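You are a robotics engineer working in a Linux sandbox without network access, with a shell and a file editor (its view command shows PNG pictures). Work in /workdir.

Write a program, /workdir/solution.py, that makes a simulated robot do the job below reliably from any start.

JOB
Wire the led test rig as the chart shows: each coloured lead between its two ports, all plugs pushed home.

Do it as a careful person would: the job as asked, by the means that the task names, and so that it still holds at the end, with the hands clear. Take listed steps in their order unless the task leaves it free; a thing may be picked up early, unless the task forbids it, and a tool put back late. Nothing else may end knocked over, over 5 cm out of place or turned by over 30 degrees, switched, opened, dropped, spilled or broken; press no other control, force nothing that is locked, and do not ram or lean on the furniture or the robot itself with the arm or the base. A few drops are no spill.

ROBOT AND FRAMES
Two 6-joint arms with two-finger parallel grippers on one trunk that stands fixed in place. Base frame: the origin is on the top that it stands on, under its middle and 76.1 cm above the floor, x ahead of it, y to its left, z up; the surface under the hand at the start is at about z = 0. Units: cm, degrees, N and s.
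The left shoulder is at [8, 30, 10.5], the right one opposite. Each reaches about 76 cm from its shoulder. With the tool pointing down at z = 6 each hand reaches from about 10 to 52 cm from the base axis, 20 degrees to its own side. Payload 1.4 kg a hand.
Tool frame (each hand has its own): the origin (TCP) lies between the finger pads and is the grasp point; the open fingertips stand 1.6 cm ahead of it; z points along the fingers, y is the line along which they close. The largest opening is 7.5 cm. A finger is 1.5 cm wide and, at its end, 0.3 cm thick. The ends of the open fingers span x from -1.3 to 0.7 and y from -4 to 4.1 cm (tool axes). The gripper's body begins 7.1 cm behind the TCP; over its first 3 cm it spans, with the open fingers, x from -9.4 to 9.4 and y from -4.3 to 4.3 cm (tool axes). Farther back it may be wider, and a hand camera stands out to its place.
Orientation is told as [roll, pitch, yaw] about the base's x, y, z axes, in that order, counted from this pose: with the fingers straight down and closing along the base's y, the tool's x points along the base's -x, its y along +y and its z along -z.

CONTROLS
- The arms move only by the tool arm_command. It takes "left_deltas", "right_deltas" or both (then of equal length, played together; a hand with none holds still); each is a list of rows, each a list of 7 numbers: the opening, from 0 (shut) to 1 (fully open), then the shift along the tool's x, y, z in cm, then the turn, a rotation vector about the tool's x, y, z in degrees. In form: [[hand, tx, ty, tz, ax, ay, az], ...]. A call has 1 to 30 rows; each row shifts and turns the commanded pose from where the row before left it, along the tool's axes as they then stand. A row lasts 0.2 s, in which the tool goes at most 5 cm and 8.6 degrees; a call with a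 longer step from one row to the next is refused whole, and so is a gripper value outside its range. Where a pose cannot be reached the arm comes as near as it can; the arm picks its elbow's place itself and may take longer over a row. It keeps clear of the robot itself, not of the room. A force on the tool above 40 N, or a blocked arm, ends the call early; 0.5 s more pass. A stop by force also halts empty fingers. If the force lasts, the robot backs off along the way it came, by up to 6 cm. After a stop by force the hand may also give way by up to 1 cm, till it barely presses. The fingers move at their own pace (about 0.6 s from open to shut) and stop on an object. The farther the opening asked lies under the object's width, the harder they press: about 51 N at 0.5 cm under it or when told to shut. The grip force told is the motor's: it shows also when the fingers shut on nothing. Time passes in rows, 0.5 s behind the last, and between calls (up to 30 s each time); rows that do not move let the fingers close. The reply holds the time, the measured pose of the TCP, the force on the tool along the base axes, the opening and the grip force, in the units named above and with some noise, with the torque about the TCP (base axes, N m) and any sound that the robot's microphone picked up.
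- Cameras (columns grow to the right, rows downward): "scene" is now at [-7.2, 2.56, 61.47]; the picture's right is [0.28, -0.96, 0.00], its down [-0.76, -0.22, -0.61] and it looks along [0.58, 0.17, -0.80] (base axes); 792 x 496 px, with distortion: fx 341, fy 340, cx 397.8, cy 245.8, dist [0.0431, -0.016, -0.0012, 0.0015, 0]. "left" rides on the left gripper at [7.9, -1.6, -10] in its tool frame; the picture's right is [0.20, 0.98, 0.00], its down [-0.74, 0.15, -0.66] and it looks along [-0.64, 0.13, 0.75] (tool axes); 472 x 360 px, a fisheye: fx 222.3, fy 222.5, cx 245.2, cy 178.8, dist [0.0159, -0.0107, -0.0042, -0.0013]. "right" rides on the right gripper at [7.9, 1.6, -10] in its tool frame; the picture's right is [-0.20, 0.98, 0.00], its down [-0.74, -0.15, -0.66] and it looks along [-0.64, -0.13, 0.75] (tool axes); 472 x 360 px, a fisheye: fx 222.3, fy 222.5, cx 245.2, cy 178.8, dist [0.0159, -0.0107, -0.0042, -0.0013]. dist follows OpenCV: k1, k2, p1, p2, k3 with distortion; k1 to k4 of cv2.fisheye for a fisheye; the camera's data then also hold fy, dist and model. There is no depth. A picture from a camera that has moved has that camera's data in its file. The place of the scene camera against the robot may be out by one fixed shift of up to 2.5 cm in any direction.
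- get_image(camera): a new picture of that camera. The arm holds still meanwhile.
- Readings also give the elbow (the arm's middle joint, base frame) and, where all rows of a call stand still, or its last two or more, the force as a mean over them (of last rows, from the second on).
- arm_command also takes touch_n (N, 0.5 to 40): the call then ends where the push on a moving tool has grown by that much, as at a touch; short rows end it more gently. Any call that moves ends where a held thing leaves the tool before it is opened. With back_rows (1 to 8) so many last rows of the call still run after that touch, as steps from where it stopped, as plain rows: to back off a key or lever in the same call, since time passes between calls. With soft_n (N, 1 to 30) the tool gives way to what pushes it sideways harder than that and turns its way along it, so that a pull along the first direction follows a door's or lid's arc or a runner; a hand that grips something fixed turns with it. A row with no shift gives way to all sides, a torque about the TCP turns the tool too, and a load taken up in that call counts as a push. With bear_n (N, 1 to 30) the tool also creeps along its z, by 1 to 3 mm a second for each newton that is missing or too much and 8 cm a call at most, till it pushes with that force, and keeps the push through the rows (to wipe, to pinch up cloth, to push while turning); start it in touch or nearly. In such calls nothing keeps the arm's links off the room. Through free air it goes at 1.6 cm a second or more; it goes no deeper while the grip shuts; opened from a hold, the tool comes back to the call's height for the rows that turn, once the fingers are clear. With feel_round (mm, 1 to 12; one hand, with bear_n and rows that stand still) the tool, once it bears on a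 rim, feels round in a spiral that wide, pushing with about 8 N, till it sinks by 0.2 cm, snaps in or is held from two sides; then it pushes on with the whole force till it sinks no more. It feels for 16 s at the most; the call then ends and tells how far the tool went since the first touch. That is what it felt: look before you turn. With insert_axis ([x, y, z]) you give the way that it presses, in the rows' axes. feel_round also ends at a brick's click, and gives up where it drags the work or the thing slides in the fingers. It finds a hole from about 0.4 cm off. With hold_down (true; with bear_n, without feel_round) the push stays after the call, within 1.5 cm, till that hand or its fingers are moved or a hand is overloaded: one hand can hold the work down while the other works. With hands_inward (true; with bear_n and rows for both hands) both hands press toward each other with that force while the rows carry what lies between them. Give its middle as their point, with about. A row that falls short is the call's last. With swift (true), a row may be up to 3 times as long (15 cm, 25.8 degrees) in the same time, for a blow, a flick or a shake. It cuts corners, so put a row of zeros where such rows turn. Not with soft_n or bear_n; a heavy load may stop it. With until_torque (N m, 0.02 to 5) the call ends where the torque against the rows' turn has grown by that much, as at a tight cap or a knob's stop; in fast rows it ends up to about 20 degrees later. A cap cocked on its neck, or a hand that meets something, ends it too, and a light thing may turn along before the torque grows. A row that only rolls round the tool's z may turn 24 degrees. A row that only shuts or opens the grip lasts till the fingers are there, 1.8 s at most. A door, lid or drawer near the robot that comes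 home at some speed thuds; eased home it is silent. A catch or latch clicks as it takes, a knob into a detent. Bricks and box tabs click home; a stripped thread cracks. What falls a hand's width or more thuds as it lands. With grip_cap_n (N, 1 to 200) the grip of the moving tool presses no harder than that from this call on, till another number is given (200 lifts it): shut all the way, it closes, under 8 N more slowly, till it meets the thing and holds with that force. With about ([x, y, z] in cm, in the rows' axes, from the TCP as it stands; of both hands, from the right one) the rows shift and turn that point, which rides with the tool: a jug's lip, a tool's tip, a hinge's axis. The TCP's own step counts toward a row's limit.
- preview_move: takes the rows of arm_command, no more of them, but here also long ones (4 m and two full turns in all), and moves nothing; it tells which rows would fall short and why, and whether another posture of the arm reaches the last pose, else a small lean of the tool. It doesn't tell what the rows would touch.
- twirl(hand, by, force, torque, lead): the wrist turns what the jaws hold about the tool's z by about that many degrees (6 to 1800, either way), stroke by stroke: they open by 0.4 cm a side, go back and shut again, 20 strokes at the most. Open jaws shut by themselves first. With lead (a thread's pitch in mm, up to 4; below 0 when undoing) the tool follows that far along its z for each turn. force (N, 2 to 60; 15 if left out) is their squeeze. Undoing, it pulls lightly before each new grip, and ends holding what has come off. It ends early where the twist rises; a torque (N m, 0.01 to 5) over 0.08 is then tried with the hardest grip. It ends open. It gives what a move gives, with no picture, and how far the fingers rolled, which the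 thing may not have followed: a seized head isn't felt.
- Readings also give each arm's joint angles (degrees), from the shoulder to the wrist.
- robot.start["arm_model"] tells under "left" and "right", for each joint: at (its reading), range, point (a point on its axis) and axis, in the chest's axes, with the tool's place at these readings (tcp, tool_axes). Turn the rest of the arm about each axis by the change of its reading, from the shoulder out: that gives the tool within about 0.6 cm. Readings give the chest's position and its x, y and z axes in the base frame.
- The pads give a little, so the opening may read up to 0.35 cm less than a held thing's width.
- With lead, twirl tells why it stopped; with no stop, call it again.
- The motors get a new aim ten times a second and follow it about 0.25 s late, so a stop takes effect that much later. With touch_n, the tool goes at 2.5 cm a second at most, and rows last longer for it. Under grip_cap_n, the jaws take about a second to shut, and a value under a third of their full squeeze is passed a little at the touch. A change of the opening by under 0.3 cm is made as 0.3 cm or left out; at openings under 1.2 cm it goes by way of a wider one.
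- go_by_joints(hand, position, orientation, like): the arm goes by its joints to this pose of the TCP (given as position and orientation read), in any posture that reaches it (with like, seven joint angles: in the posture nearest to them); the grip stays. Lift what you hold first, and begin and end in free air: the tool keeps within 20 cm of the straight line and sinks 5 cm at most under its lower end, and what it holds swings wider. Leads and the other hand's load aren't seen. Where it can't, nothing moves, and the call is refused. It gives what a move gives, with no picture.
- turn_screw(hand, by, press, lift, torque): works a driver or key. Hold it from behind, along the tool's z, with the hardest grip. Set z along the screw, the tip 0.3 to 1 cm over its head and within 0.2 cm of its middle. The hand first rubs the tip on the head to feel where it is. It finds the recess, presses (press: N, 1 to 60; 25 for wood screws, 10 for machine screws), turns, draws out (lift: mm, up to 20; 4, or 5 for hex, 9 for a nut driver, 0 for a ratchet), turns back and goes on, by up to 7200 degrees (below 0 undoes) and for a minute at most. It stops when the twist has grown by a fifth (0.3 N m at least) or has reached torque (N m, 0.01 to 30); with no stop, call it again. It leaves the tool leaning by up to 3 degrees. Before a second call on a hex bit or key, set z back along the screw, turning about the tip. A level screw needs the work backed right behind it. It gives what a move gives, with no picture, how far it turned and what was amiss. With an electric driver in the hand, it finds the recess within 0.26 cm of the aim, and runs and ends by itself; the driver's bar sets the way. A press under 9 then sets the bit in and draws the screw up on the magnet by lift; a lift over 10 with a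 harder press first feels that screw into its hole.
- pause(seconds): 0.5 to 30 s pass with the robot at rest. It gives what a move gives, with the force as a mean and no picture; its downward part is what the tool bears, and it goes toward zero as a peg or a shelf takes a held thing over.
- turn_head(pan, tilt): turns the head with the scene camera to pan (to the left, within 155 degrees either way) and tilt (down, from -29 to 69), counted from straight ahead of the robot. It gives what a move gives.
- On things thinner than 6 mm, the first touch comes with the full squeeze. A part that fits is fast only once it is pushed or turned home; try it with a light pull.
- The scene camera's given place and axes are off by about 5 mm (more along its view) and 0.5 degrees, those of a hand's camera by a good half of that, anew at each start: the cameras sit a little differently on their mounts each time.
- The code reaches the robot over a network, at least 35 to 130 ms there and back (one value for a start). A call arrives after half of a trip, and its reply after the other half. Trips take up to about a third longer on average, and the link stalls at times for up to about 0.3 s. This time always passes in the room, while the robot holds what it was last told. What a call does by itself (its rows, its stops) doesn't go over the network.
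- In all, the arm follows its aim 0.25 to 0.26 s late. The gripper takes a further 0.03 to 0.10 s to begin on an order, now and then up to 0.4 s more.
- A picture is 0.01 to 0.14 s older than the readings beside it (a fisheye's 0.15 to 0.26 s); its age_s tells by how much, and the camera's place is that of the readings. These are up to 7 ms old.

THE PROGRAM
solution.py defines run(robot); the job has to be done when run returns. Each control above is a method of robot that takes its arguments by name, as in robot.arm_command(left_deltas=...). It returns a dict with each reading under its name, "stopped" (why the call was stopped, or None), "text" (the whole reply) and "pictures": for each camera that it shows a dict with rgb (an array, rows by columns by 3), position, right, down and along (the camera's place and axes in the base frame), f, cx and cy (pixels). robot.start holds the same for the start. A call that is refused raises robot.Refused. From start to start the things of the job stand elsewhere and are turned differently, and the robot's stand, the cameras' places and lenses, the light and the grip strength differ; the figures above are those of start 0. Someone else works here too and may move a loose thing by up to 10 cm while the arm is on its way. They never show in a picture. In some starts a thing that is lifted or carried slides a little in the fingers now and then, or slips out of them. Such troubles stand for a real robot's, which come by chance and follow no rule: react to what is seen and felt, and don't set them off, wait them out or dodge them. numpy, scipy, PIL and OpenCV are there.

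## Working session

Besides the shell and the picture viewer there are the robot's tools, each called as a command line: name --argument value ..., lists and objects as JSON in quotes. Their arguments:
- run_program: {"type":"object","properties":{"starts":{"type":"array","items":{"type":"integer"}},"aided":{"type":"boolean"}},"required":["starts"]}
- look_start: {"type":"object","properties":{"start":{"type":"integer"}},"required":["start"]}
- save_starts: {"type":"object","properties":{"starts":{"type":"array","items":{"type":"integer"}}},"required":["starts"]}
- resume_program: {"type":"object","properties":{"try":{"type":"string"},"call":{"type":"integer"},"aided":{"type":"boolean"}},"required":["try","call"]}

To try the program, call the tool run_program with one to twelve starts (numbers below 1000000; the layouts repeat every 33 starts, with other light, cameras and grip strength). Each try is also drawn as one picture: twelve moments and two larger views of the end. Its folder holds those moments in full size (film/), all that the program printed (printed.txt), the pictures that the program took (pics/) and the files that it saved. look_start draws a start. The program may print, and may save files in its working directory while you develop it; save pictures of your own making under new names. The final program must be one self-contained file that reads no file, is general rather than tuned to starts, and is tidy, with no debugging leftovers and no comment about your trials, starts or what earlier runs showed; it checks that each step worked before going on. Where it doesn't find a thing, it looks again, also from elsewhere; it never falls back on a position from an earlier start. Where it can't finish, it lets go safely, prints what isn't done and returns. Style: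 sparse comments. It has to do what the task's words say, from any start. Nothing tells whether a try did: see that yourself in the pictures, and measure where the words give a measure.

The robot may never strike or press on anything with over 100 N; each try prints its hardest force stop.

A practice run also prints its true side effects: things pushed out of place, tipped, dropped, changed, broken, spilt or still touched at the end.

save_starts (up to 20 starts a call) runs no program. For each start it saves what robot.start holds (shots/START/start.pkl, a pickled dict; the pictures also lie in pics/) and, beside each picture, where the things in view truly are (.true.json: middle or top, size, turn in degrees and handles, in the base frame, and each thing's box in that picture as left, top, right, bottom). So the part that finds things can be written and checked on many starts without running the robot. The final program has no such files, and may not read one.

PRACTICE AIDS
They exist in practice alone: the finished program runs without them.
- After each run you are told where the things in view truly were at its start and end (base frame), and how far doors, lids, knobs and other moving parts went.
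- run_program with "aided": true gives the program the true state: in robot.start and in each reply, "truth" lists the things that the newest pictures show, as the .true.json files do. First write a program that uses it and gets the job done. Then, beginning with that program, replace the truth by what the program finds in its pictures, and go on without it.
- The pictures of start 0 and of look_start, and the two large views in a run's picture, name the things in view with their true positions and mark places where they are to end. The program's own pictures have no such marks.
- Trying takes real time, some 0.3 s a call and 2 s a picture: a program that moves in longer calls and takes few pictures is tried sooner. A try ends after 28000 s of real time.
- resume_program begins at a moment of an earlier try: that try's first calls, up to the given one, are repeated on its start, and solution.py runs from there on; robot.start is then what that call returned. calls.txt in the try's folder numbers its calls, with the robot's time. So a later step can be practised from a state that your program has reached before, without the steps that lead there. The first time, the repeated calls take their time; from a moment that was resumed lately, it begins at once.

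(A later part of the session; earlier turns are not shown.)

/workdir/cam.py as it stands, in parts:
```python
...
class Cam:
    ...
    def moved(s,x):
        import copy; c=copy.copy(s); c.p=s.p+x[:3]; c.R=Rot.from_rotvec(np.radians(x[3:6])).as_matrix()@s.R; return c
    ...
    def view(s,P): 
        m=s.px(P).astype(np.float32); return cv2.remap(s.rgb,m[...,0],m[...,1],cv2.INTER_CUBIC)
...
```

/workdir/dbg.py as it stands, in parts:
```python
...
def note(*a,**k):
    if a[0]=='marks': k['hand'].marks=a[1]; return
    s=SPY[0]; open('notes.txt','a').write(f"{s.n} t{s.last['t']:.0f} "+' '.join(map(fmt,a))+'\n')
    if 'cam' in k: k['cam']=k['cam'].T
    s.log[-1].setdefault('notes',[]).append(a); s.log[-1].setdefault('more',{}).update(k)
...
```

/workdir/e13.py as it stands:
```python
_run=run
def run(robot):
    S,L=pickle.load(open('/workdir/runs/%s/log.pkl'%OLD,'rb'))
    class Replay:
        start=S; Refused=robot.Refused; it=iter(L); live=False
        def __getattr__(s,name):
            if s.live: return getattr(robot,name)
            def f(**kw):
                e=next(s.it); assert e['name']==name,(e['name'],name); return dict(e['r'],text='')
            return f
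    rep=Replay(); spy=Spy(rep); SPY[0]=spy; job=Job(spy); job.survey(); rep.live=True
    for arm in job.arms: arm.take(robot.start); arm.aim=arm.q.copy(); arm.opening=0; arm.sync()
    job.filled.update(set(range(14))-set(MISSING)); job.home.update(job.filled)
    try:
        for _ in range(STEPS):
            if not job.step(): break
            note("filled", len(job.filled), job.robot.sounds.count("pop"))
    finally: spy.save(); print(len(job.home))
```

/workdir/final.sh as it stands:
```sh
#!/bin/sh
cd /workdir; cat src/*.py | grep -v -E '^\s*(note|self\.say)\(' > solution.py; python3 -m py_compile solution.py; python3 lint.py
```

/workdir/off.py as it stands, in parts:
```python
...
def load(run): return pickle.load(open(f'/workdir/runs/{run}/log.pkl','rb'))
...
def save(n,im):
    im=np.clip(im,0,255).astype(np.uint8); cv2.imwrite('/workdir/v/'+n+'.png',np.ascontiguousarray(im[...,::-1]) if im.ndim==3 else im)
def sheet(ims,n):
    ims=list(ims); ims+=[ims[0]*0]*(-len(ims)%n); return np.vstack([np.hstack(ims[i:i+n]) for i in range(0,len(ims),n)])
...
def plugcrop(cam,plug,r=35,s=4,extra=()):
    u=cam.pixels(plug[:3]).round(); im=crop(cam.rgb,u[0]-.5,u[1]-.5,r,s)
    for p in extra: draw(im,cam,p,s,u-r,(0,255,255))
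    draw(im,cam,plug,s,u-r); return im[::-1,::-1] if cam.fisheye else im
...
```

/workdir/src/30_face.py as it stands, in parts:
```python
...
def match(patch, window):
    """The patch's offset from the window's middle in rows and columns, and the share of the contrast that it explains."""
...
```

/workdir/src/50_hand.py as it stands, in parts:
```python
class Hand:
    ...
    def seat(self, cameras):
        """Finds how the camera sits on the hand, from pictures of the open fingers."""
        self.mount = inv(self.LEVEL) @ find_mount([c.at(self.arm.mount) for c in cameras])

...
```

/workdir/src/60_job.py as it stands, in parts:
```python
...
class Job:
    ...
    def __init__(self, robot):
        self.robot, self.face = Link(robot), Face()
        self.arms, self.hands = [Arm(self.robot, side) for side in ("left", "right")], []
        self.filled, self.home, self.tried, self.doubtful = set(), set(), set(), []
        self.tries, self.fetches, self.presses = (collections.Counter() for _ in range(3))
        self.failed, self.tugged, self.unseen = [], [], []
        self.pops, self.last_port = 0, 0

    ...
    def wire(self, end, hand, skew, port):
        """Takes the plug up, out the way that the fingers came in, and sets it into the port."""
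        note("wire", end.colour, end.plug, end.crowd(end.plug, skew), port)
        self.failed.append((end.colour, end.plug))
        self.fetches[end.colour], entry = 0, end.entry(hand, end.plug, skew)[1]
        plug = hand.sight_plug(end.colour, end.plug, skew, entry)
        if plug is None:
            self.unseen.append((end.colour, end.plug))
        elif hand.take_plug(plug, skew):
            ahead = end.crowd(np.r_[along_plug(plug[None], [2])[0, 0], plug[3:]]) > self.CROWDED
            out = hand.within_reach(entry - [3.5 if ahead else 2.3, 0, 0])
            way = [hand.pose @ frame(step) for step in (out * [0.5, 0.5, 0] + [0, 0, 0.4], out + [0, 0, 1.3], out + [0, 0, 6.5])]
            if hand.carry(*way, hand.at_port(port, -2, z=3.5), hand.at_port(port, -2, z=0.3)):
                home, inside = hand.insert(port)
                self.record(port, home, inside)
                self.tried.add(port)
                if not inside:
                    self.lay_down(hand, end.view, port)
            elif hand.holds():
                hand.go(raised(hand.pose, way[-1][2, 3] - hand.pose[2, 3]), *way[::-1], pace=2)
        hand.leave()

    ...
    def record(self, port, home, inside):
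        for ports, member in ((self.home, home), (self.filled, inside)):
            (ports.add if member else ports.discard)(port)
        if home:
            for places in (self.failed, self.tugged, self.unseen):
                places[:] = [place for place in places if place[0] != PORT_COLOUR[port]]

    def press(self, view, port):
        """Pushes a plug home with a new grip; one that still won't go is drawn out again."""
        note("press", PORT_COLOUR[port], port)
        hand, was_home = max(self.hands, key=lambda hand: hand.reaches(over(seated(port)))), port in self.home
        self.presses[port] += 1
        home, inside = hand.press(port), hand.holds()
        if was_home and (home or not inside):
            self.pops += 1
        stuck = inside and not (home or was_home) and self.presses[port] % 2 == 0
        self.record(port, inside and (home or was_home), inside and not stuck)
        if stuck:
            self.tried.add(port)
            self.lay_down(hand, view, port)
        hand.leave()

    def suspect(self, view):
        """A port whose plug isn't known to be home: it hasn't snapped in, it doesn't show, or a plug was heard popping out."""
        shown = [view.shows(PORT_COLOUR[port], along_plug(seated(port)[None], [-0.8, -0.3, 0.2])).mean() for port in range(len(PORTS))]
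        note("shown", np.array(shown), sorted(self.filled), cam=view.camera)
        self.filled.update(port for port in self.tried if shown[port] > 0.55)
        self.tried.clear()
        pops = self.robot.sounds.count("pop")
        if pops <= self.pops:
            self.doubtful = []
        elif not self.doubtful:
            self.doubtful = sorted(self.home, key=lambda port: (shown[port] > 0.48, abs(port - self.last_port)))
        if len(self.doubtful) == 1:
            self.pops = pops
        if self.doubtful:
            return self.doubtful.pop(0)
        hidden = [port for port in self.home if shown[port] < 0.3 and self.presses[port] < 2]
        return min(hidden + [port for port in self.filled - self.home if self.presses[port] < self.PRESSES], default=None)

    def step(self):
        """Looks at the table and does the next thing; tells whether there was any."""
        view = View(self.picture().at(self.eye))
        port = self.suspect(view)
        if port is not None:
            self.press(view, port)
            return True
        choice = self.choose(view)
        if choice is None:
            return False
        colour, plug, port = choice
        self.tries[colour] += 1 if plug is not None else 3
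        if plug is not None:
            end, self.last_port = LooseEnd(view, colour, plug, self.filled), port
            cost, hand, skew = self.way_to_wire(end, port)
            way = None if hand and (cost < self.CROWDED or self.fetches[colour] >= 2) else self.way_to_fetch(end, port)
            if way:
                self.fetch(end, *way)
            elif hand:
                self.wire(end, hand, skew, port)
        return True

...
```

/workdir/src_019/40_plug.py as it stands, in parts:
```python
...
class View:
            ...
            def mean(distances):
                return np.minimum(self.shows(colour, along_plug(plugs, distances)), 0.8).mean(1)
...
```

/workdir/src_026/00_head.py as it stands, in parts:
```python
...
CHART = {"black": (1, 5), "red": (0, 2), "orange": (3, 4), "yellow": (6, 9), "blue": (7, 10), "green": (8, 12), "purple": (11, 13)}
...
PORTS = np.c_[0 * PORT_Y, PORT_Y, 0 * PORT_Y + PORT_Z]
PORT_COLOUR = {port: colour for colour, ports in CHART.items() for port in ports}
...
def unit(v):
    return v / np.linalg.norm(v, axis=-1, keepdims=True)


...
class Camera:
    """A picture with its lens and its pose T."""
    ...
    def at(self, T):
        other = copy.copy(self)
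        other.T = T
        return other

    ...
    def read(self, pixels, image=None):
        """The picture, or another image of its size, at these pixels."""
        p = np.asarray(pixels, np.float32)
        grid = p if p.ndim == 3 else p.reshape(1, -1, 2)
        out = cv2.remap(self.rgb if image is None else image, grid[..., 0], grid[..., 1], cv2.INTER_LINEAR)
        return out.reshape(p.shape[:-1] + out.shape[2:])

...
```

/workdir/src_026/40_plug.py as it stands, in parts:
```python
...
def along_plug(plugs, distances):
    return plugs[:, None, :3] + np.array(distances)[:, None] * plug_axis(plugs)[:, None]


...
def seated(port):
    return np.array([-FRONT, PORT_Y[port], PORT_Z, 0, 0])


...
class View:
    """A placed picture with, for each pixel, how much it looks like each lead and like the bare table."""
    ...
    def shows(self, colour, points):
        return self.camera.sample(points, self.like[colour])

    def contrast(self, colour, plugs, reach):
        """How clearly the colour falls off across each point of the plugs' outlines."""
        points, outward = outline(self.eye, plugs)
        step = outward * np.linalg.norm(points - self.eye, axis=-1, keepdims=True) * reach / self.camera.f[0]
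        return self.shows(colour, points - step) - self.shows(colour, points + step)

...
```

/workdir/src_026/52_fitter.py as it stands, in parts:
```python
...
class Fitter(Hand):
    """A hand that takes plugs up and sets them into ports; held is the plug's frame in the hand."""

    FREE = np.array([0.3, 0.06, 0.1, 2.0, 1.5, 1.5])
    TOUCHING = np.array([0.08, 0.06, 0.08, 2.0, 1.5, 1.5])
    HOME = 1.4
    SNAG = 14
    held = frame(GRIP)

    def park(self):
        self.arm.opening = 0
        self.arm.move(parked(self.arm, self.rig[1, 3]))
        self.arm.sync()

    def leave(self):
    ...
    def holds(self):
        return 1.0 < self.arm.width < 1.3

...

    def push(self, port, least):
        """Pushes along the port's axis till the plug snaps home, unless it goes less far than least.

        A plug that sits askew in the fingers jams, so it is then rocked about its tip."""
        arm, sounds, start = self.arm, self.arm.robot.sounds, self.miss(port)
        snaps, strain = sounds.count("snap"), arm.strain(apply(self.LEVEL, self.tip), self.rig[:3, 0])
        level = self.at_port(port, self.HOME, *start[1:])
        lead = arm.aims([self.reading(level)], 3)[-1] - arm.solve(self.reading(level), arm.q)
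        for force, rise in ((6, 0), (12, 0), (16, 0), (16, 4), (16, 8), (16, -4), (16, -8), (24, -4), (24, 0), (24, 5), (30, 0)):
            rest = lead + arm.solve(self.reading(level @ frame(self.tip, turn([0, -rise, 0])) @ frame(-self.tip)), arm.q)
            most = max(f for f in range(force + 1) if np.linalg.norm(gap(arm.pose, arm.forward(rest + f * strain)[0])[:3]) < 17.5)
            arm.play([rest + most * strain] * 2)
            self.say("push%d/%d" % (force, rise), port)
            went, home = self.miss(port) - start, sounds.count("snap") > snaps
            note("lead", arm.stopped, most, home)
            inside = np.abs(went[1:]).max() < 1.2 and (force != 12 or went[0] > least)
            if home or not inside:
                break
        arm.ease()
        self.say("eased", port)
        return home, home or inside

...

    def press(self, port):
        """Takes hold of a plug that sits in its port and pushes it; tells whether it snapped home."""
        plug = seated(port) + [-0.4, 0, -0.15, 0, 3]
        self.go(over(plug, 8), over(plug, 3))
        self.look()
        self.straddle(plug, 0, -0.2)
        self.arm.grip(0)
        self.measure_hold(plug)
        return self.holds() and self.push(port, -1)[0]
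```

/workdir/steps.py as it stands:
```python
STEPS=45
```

View /workdir/v/b.png

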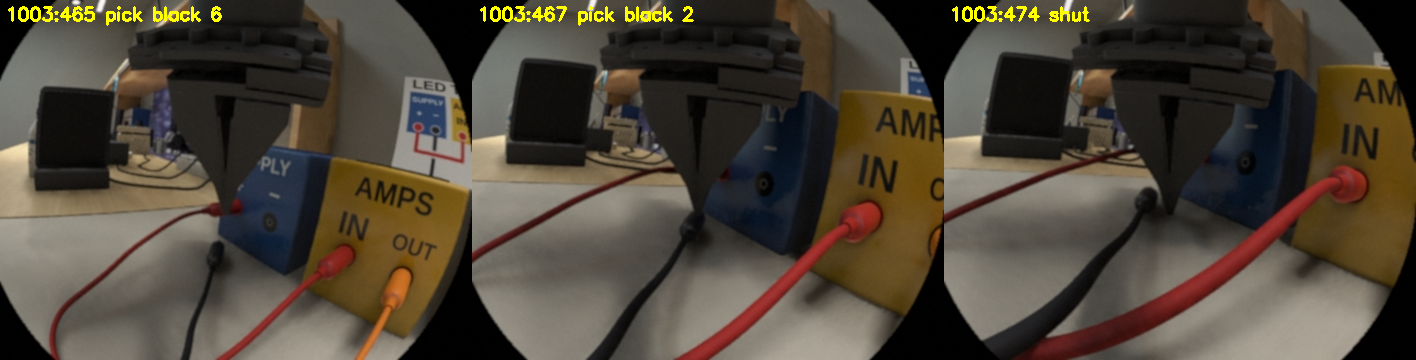

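```bash
cd /workdir; cat > t34.py <<'E'
from off import *
# depth of seated plugs from hand pictures
out=[]
D=np.arange(-0.3,0.91,0.05)
for d in sorted(sum([glob.glob(f'runs/{r}*') for r in sys.argv[1].split(',')],[])):
    S,L=load(d[5:]); filled=[]
    for e in L:
        for a in e.get('notes',[]):
            if a[0]=='shown': filled=a[2]
        N=[a for a in e.get('notes',[]) if (a[0]=='pick' and a[2]==6 and a[5]>=8) or (a[0]=='cable' and a[4]>=8)]
        if e['name']=='get_image' and N and filled:
            c=Camera(list(e['r']['pictures'].values())[0]).at(e['more']['cam']); v=View(c)
            for p in filled:
                ray=seated(p)[:3]-[1,0,0]-v.eye; gain=np.linalg.norm(unit(ray)[1:])/np.linalg.norm(ray)*222
                if gain>7 and unit(ray)@c.T[:3,2]>0.65:
                    plugs=seated(p)-np.outer(D,[1,0,0,0,0])
                    out.append((d[5:],e['n'],p,gain,ray,v.contrast(PORT_COLOUR[p],plugs,1.2),plugcrop(c,seated(p),22,4).astype(np.uint8)))
pickle.dump(out,open('v/seat2.pkl','wb')); print(len(out))
E
time python3 t34.py 026; cat > t35.py <<'E'
from off import *
O=pickle.load(open('v/seat2.pkl','rb')); D=np.arange(-0.3,0.91,0.05)
for col in CHART:
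    R=[(D[o[5][:,16:].mean(1).argmax()],o[5][:,16:].mean(1).max(),D[o[5].mean(1).argmax()],o[5].mean(1).max()) for o in O if PORT_COLOUR[o[2]]==col]
    if R: R=np.array(R); print(col,len(R),np.percentile(R[:,0],[5,25,50,75,95]),np.median(R[:,1]).round(2),np.percentile(R[:,2],[5,25,50,75,95]),np.median(R[:,3]).round(2))
for o in O:
    if o[0].endswith('1003') and o[2]==0: print(o[1],o[3],o[4],D[o[5][:,16:].mean(1).argmax()],D[o[5].mean(1).argmax()])
rng=np.random.default_rng(1)
save('b',sheet([O[i][6] for i in rng.choice(len(O),32,replace=False)],8))
E
python3 t35.py
```

```text
24
black 1 [-0.05 -0.05 -0.05 -0.05 -0.05] 0.27 [-0.25 -0.25 -0.25 -0.25 -0.25] 0.3
red 9 [-0.15 -0.1   0.05  0.15  0.33] 0.64 [-0.18 -0.15 -0.1  -0.   -0.  ] 0.79
orange 1 [0.8 0.8 0.8 0.8 0.8] 0.56 [0.8 0.8 0.8 0.8 0.8] 0.28
yellow 5 [0.03 0.15 0.2  0.3  0.38] 0.65 [-0.05 -0.05  0.05  0.05  0.05] 0.72
blue 3 [0.31 0.37 0.45 0.62 0.76] 0.37 [-0.15 -0.15 -0.15 -0.1  -0.06] 0.42
green 2 [0.1  0.11 0.12 0.14 0.15] 0.54 [0.15 0.16 0.17 0.19 0.2 ] 0.56
purple 3 [0.01 0.05 0.1  0.2  0.28] 0.47 [-0.21 -0.08  0.1   0.1   0.1 ] 0.4
482 9.796618523357772 [ 9.93 15.75 -5.83] 0.3499999999999999 -5.551115123125783e-17
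real	0m13.811s
user	0m13.437s
sys	0m0.511s
Traceback (most recent call last):
  File "/workdir/t35.py", line 9, in <module>
    save('b',sheet([O[i][6] for i in rng.choice(len(O),32,replace=False)],8))
                                     ~~~~~~~~~~^^^^^^^^^^^^^^^^^^^^^^^^^
  File "numpy/random/_generator.pyx", line 920, in numpy.random._generator.Generator.choice
ValueError: Cannot take a larger sample than population when replace is False
```

```bash
cd /workdir; cat > t36.py <<'E'
from off import *
O=pickle.load(open('v/seat.pkl','rb')); X=np.arange(-5.5,1.01,.1); Y=np.arange(-1.5,1.51,.1)
G=collections.defaultdict(list)
for o in O: G[o[0],o[2]].append(o)
def shift(ref,now):
    rows=np.flatnonzero((X>-3.75)&(X<-1.75)); cols=np.abs(Y)<.85
    a=now[rows][:,cols]; S=np.arange(-4,9); c=[]
    for s in S:
        b=ref[rows+s][:,cols]; c.append(1-np.corrcoef(a.ravel(),b.ravel())[0,1])
    c=np.array(c); i=np.clip(c.argmin(),1,len(S)-2)
    return .1*(S[i]+(c[i-1]-c[i+1])/(2*(c[i-1]-2*c[i]+c[i+1])+1e-9)),c[i],c[4]
R=[]
for (run,p),g in G.items():
    for a,b in zip(g,g[1:]): R.append((run,p,b[1],*shift(a[3],b[3]),*shift(g[0][3],b[3])))
print(len(G),len(R))
for col in CHART:
    A=np.array([r[3:] for r in R if PORT_COLOUR[r[1]]==col]); print(col,len(A),np.percentile(A[:,0],[1,5,50,95,99]),np.percentile(A[:,3],[1,5,50,95,99]),np.percentile(A[:,4],[50,95,99]).round(3))
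for r in R:
    if r[0].endswith('1003') and r[1]==0: print(r[2],np.round(r[3:],3))
print([(r[0][9:],r[1],r[2],round(r[3],2),round(r[4],3),round(r[5],3)) for r in R if r[3]>.12])
E
python3 t36.py
```

```text
615 5113
black 416 [-0.04 -0.03 -0.    0.02  0.06] [-0.04 -0.02 -0.    0.04  0.07] [0.01 0.07 0.26]
red 970 [-0.05 -0.03 -0.    0.03  0.06] [-0.05 -0.03 -0.    0.04  0.1 ] [0.   0.01 0.03]
orange 889 [-0.05 -0.03 -0.    0.02  0.05] [-0.06 -0.04 -0.    0.03  0.05] [0.   0.02 0.04]
yellow 740 [-0.06 -0.04 -0.    0.03  0.05] [-0.09 -0.06 -0.01  0.04  0.06] [0.   0.02 0.09]
blue 788 [-0.06 -0.03 -0.    0.03  0.05] [-0.09 -0.05 -0.    0.05  0.09] [0.   0.01 0.03]
green 681 [-0.05 -0.03 -0.    0.03  0.05] [-0.07 -0.04 -0.    0.03  0.05] [0.   0.01 0.05]
purple 629 [-0.05 -0.03 -0.    0.02  0.04] [-0.05 -0.04 -0.01  0.02  0.03] [0.   0.01 0.02]
88 [0.01 0.01 0.01 0.01 0.01 0.01]
140 [-0.04  0.    0.   -0.01  0.    0.  ]
179 [ 0.01  0.    0.   -0.01  0.    0.  ]
214 [0.01 0.   0.   0.01 0.   0.  ]
251 [0.   0.   0.   0.01 0.01 0.01]
270 [-0.02  0.    0.   -0.01  0.    0.  ]
301 [ 0.  0.  0. -0.  0.  0.]
316 [-0.01  0.    0.   -0.01  0.    0.  ]
355 [0.02 0.   0.   0.01 0.   0.  ]
392 [-0.    0.    0.    0.01  0.    0.  ]
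428 [-0.    0.    0.    0.01  0.    0.  ]
463 [0.   0.   0.   0.01 0.01 0.01]
480 [0.19 0.04 0.06 0.2  0.02 0.05]
537 [-0.02  0.04  0.04  0.17  0.02  0.04]
572 [-0.01  0.    0.    0.15  0.02  0.04]
606 [0.01 0.   0.   0.18 0.02 0.04]
[('38', 2, 393, np.float64(0.16), np.float64(0.013), np.float64(0.015)), ('38', 6, 340, np.float64(0.16), np.float64(0.013), np.float64(0.018)), ('42', 1, 312, np.float64(0.74), np.float64(0.445), np.float64(0.596)), ('42', 1, 366, np.float64(0.63), np.float64(0.544), np.float64(0.569)), ('1003', 0, 480, np.float64(0.19), np.float64(0.04), np.float64(0.062)), ('3012', 10, 479, np.float64(0.13), np.float64(0.01), np.float64(0.015))]
```

```bash
cd /workdir
python3 - <<'E'
import re
p='src/40_plug.py'; s=open(p).read()
s=s.replace('''    def contrast(self, colour, plugs, reach):''','''    def rear(self, port):
        """The rear end of a plug in this port as a flat picture, a row for each mm outward."""
        x, y = np.meshgrid(np.arange(-1.1, -4.45, -0.1), np.linspace(-0.8, 0.8, 17), indexing="ij")
        return 255 * self.shows(PORT_COLOUR[port], PORTS[port] + np.dstack([x, y, 0 * x]))

    def contrast(self, colour, plugs, reach):''')
open(p,'w').write(s)
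E
cat > t37.py <<'E'
from off import *
O=pickle.load(open('v/seat.pkl','rb')); X=np.arange(-5.5,1.01,.1); Y=np.arange(-1.5,1.51,.1)
G=collections.defaultdict(list)
for o in O: G[o[0],o[2]].append((o[1],np.ascontiguousarray(255*o[3][(X<-1.05)&(X>-4.45)][::-1,np.abs(Y)<.85])))
R=[]
for (run,p),g in G.items():
    for n,b in g[1:]:
        o,sh=match(g[0][1][7:-7],b); R.append((run,p,n,o[0],sh))
for col in CHART:
    A=np.array([r[3:] for r in R if PORT_COLOUR[r[1]]==col]); print(col,len(A),np.percentile(A[:,0],[1,5,50,95,99]),np.percentile(A[:,1],[1,5,50]).round(3))
print([(r[0][9:],r[1],r[2],float(round(r[3],1)),float(round(r[4],2))) for r in R if r[3]>1.1])
E
python3 t37.py
```

```text
black 416 [-0.98 -0.19  0.06  0.52  0.82] [0.56 0.87 0.98]
red 970 [-0.52 -0.29  0.03  0.4   0.92] [0.94 0.97 0.99]
orange 889 [-0.47 -0.32  0.03  0.36  0.6 ] [0.92 0.97 0.99]
yellow 740 [-2.13 -0.54 -0.01  0.45  0.79] [0.83 0.96 0.99]
blue 788 [-0.75 -0.41  0.04  0.58  0.79] [0.95 0.97 1.  ]
green 681 [-0.64 -0.33 -0.    0.37  0.61] [0.91 0.98 0.99]
purple 629 [-0.43 -0.31 -0.    0.24  0.38] [0.97 0.97 0.99]
[('47', 1, 639, 1.3, 0.8700000047683716), ('42', 1, 312, 3.3, 0.1599999964237213), ('42', 3, 595, 1.2, 0.9300000071525574), ('48', 7, 410, 1.1, 0.9900000095367432), ('48', 7, 538, 1.3, 0.9900000095367432), ('116', 2, 483, 1.3, 0.9800000190734863), ('119', 5, 312, 1.1, 0.6000000238418579), ('1003', 0, 480, 2.3, 0.9599999785423279), ('1003', 0, 537, 2.0, 0.9599999785423279), ('1003', 0, 572, 1.8, 0.9599999785423279), ('1003', 0, 606, 2.1, 0.9599999785423279), ('2001', 2, 156, 1.4, 0.9800000190734863), ('2001', 2, 387, 1.1, 0.9900000095367432), ('2001', 2, 453, 1.3, 0.9800000190734863), ('3012', 10, 479, 1.5, 0.9900000095367432)]
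```

```bash
cd /workdir; python3 - <<'E'
def sub(p,*pairs):
    s=open(p).read()
    for a,b in pairs:
        assert s.count(a)==1,(p,a); s=s.replace(a,b)
    open(p,'w').write(s)
sub('src/52_fitter.py',
('''    HOME = 1.4
''','''    PUSHES = ((6, 0), (12, 0), (16, 0), (16, 4), (16, 8), (16, -4), (16, -8), (24, -4), (24, 0), (24, 5), (30, 0))
    HOME = 1.4
'''),
('def push(self, port, least):','def push(self, port, least, pushes=PUSHES):'),
('for force, rise in ((6, 0), (12, 0), (16, 0), (16, 4), (16, 8), (16, -4), (16, -8), (24, -4), (24, 0), (24, 5), (30, 0)):','for force, rise in pushes:'),
('def press(self, port):','def press(self, port, gently):'),
('self.push(port, -1)[0]','self.push(port, -1, self.PUSHES[:4 if gently else None])[0]'))
sub('src/60_job.py',
('self.tries, self.fetches, self.presses = (collections.Counter() for _ in range(3))','self.tries, self.fetches, self.presses, self.checks = (collections.Counter() for _ in range(4))'),
('self.pops, self.last_port = 0, 0','self.rears, self.pops, self.last_port = {}, 0, 0'),
('''    def press(self, view, port):''','''    def press(self, view, port, gently=False):'''),
('home, inside = hand.press(port), hand.holds()','home, inside = hand.press(port, gently), hand.holds()'),
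('''            self.pops += 1
''','''            self.pops = min(self.pops + 1, self.robot.sounds.count("pop"))
'''),
('''        if home:
            for places in''','''        if not inside:
            self.rears.pop(port, None)
        if home:
            for places in'''),
('''    def suspect(self, view):
        """A port whose plug isn't known to be home: it hasn't snapped in, it doesn't show, or a plug was heard popping out."""
        shown = [view.shows(PORT_COLOUR[port], along_plug(seated(port)[None], [-0.8, -0.3, 0.2])).mean() for port in range(len(PORTS))]
        note("shown", np.array(shown), sorted(self.filled), cam=view.camera)
        self.filled.update(port for port in self.tried if shown[port] > 0.55)
''','''    def moved(self, view, port):
        """Whether a plug that has snapped in no longer shows, or shows farther out than it did at first."""
        rear = view.rear(port)
        (mm, _), share = match(self.rears.setdefault(port, rear)[7:-7], rear)
        return view.in_port(port) < 0.3 or (mm > 1.5 and share > 0.85)

    def suspect(self, view):
        """A port whose plug isn't known to be home: it hasn't snapped in, or a plug was heard popping out."""
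        note("shown", np.array([view.in_port(port) for port in range(14)]), sorted(self.filled), cam=view.camera)
        self.filled.update(port for port in self.tried if view.in_port(port) > 0.55)
'''),
('(shown[port] > 0.48, abs','(view.in_port(port) > 0.48, abs'),
('''        hidden = [port for port in self.home if shown[port] < 0.3 and self.presses[port] < 2]
        return min(hidden + [port for port in self.filled - self.home if self.presses[port] < self.PRESSES], default=None)
''','''        return min((port for port in self.filled - self.home if self.presses[port] < self.PRESSES), default=None)
'''),
('''        port = self.suspect(view)
        if port is not None:
            self.press(view, port)
            return True
''','''        moved = [port for port in self.home if self.moved(view, port) and self.checks[port] < 2]
        port = self.suspect(view)
        if port is not None:
            self.press(view, port)
            return True
        if moved:
            self.checks[moved[0]] += 1
            self.press(view, moved[0], gently=self.checks[moved[0]] == 1)
            return True
'''))
sub('src/40_plug.py',
('''    def rear(self, port):''','''    def in_port(self, port):
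        return self.shows(PORT_COLOUR[port], along_plug(seated(port)[None], [-0.8, -0.3, 0.2])).mean()

    def rear(self, port):'''))
E
cat > steps2.py <<'E'
OLD='026_start1003'; MISSING=[1,11,13]; STEPS=3; REF=463
E
python3 - <<'E'
s=open('/workdir/e13.py').read()
if 'REF' not in s:
    s=s.replace("job.home.update(job.filled)\n","job.home.update(job.filled)\n    if REF:\n        v=View(Camera([e for e in L if e['n']==REF][0]['r']['pictures']['scene']).at(job.eye)); job.rears={p:v.rear(p) for p in job.home}\n")
open('/workdir/e13.py','w').write(s)
E
./build.sh steps2.py e13.py; sed -n 478,481p runs/026_start1003/calls.txt | cut -c1-120
```

```text
unused: ['_run', 'time', 'true_near']
478 691.9 s arm_command
479 692.6 s go_by_joints
480 692.7 s get_image
481 697.4 s arm_command
```

resume_program --try "026_start1003" --call 479 --aided true

```text
start 1003: the program ran to its end; ended at 881 s after 149 calls; force stops 0; side effects: none; picture: runs/027_start1003/film.png
truly, at the start (base frame, cm): black test lead middle [26.4, 34.1, 0.3]; black test plug middle [37.0, 34.2, 0.6], turned -102.0 degrees; black test plug middle [36.1, 29.7, 0.6], turned -102.0 degrees; red test lead middle [23.4, 21.5, 0.3]; red test plug middle [33.7, 24.1, 0.6], turned -88.0 degrees; red test plug middle [33.8, 19.5, 0.6], turned -88.0 degrees; orange test lead middle [21.9, 15.0, 0.3]; orange test plug middle [32.5, 14.7, 0.6], turned -104.0 degrees; orange test plug middle [31.4, 10.3, 0.6], turned -104.0 degrees; blue test lead middle [25.4, 2.7, 0.3]; blue test plug middle [35.9, 4.4, 0.6], turned -93.0 degrees; blue test plug middle [35.6, -0.2, 0.6], turned -93.0 degrees; yellow test lead middle [19.9, -8.0, 0.3]; yellow test plug middle [30.4, -4.6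, 0.6], turned -79.0 degrees; yellow test plug middle [29.8, -9.1, 0.6], turned -82.0 degrees; green test lead middle [22.4, -15.9, 0.3]
truly, at the end (base frame, cm): black test lead middle [35.0, 20.6, 2.8]; black test plug middle [43.4, 31.4, 4.0], turned -90.0 degrees; black test plug middle [43.4, 9.6, 4.0], turned -90.0 degrees; red test lead middle [33.6, 30.0, 1.9]; red test plug middle [43.4, 35.6, 4.0], turned -90.0 degrees; red test plug middle [43.4, 24.6, 4.0], turned -90.0 degrees; orange test lead middle [33.3, 17.2, 2.1]; orange test plug middle [43.4, 20.4, 4.0], turned -90.0 degrees; orange test plug middle [43.4, 13.8, 4.0], turned -90.0 degrees; blue test lead middle [33.8, -6.1, 2.2]; blue test plug middle [43.4, 1.2, 4.0], turned -89.0 degrees; blue test plug middle [43.4, -13.6, 4.0], turned -90.0 degrees; yellow test lead middle [33.9, -2.1, 2.0]; yellow test plug middle [43.4, 5.4, 4.0], turned -90.0 degrees; yellow test plug middle [43.4, -9.4, 4.0], turned -90.0 degrees; green test lead middle [34.5, -14.8, 2.1]
13
```

```bash
cd /workdir; cut -c1-170 runs/027_start1003/notes.txt | grep -v -E 'stroke|aim|survey|lead' | head -30
```

```text
21 t698 shown [1.01 0.42 0.98 1.07 1.   0.45 1.   1.   0.82 1.   1.03 0.   0.79 0.  ] [0, 2, 3, 4, 5, 6, 7, 8, 9, 10, 12]
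21 t698 press red 0
30 t707 shut [ 0.5  -0.   -1.05  2.12] 1.16 False [-1.2  0.3  5.7]
31 t709 push6/0 red 0 [ 1.48 -0.07  0.08] [ 0.2  -0.34 -0.08] true [43.4 35.6  4.   0.  89. ] F [-10.9  -0.9   0.8] 6
32 t710 push12/0 red 0 [ 1.6  -0.13  0.18] [ 0.1  -0.64 -0.23] true [43.4 35.6  4.1  0.  89. ] F [-15.5  -0.4  -0.5] 6
33 t712 push16/0 red 0 [ 1.7  -0.19  0.27] [ 0.09 -0.84 -0.33] true [43.4 35.6  4.1  0.  89. ] F [-19.4  -0.2   0. ] 6
34 t712 push16/4 red 0 [ 1.73 -0.16  0.37] [ 0.26 -2.3  -0.32] true [43.4 35.6  4.   0.  90. ] F [-14.   -0.8   6.8] 6
35 t714 eased red 0 [1.39 0.04 0.1 ] [ 0.32 -1.49  0.05] true [43.4 35.6  4.   0.  90. ] F [-2.4 -1.6  1.1] 6
39 t719 filled 11 0
40 t719 shown [0.97 0.41 0.97 1.07 1.   0.46 1.   1.   0.81 1.   1.02 0.   0.78 0.  ] [0, 2, 3, 4, 5, 6, 7, 8, 9, 10, 12]
40 t719 loose black [-5.79 31.48 57.63  1.12]
40 t719 loose purple [ -7.32 -29.09  -3.16   1.3 ] [ -7.75 -33.76  -4.56   1.28]
40 t719 wire black [-5.79 31.48  0.64 57.63  0.  ] 0.03 1
42 t724 pick black 6 [-5.81 31.62  0.8  63.17 -6.3 ] 0.37 9 0 [-3  0  0]
44 t726 pick black 2 [-6.14 31.78  0.83 65.68 -7.23] 0.29 0 0
50 t735 light 1.24 5.2 2.1
51 t737 flat 1.26 [ 1.  -1.4 12.1] 1.67
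53 t738 shut [ 1.08  0.   -0.98  0.19] 1.16 False [ 1.2 -1.7 12.9]
55 t750 carry False 1.16 [-0.4 -0.6  2.2]
65 t760 touch black 1 [0.25 0.07 0.06] [ 0.01 -0.04 -0.01] true [42.  31.5  3.8  0.  89. ] F [-3.7  0.7 -0.6] 6
70 t766 felt False
81 t776 touch black 1 [0.22 0.24 0.2 ] [0.42 0.05 0.21] true [42.  31.7  3.9  0.  89. ] F [-1.5 -0.2  1.4] 6
82 t778 raise black 1 [0.24 0.14 0.3 ] [ 0.25 -0.04 -0.01] true [42.  31.7  3.9  0.  89. ] F [ 0.8  0.2 -1.2] 6
89 t785 felt False
96 t792 touch black 1 [0.19 0.27 0.32] [ 0.18  0.38 -0.14] true [42.  31.7  4.1  0.  88. ] F [-5.  -1.3 -0.6] 6
97 t794 raise black 1 [0.24 0.28 0.48] [ 0.1   0.29 -0.1 ] true [42.  31.7  4.1  0.  88. ] F [ 0.8 -0.6 -1.9] 6
106 t803 felt False
117 t814 touch black 1 [ 0.23 -0.08  0.51] [ 0.22 -0.09 -0.19] true [42.  31.4  4.2  0.  89. ] F [-1.6  0.2 -0.4] 6
122 t820 felt True
123 t820 push6/0 black 1 [1.17 0.07 0.23] [0.02 0.14 0.11] true [42.9 31.4  4.   0.  89. ] F [-13.7  -1.    3.7] 6
```

```bash
cd /workdir; cp -r src src_028; ./final.sh; wc -l solution.py; grep -n -E 'note|say|pickle|open\(|truth' solution.py; awk 'length>140' solution.py | wc -l
```

```text
unused: ['run']
1375 solution.py
0
```

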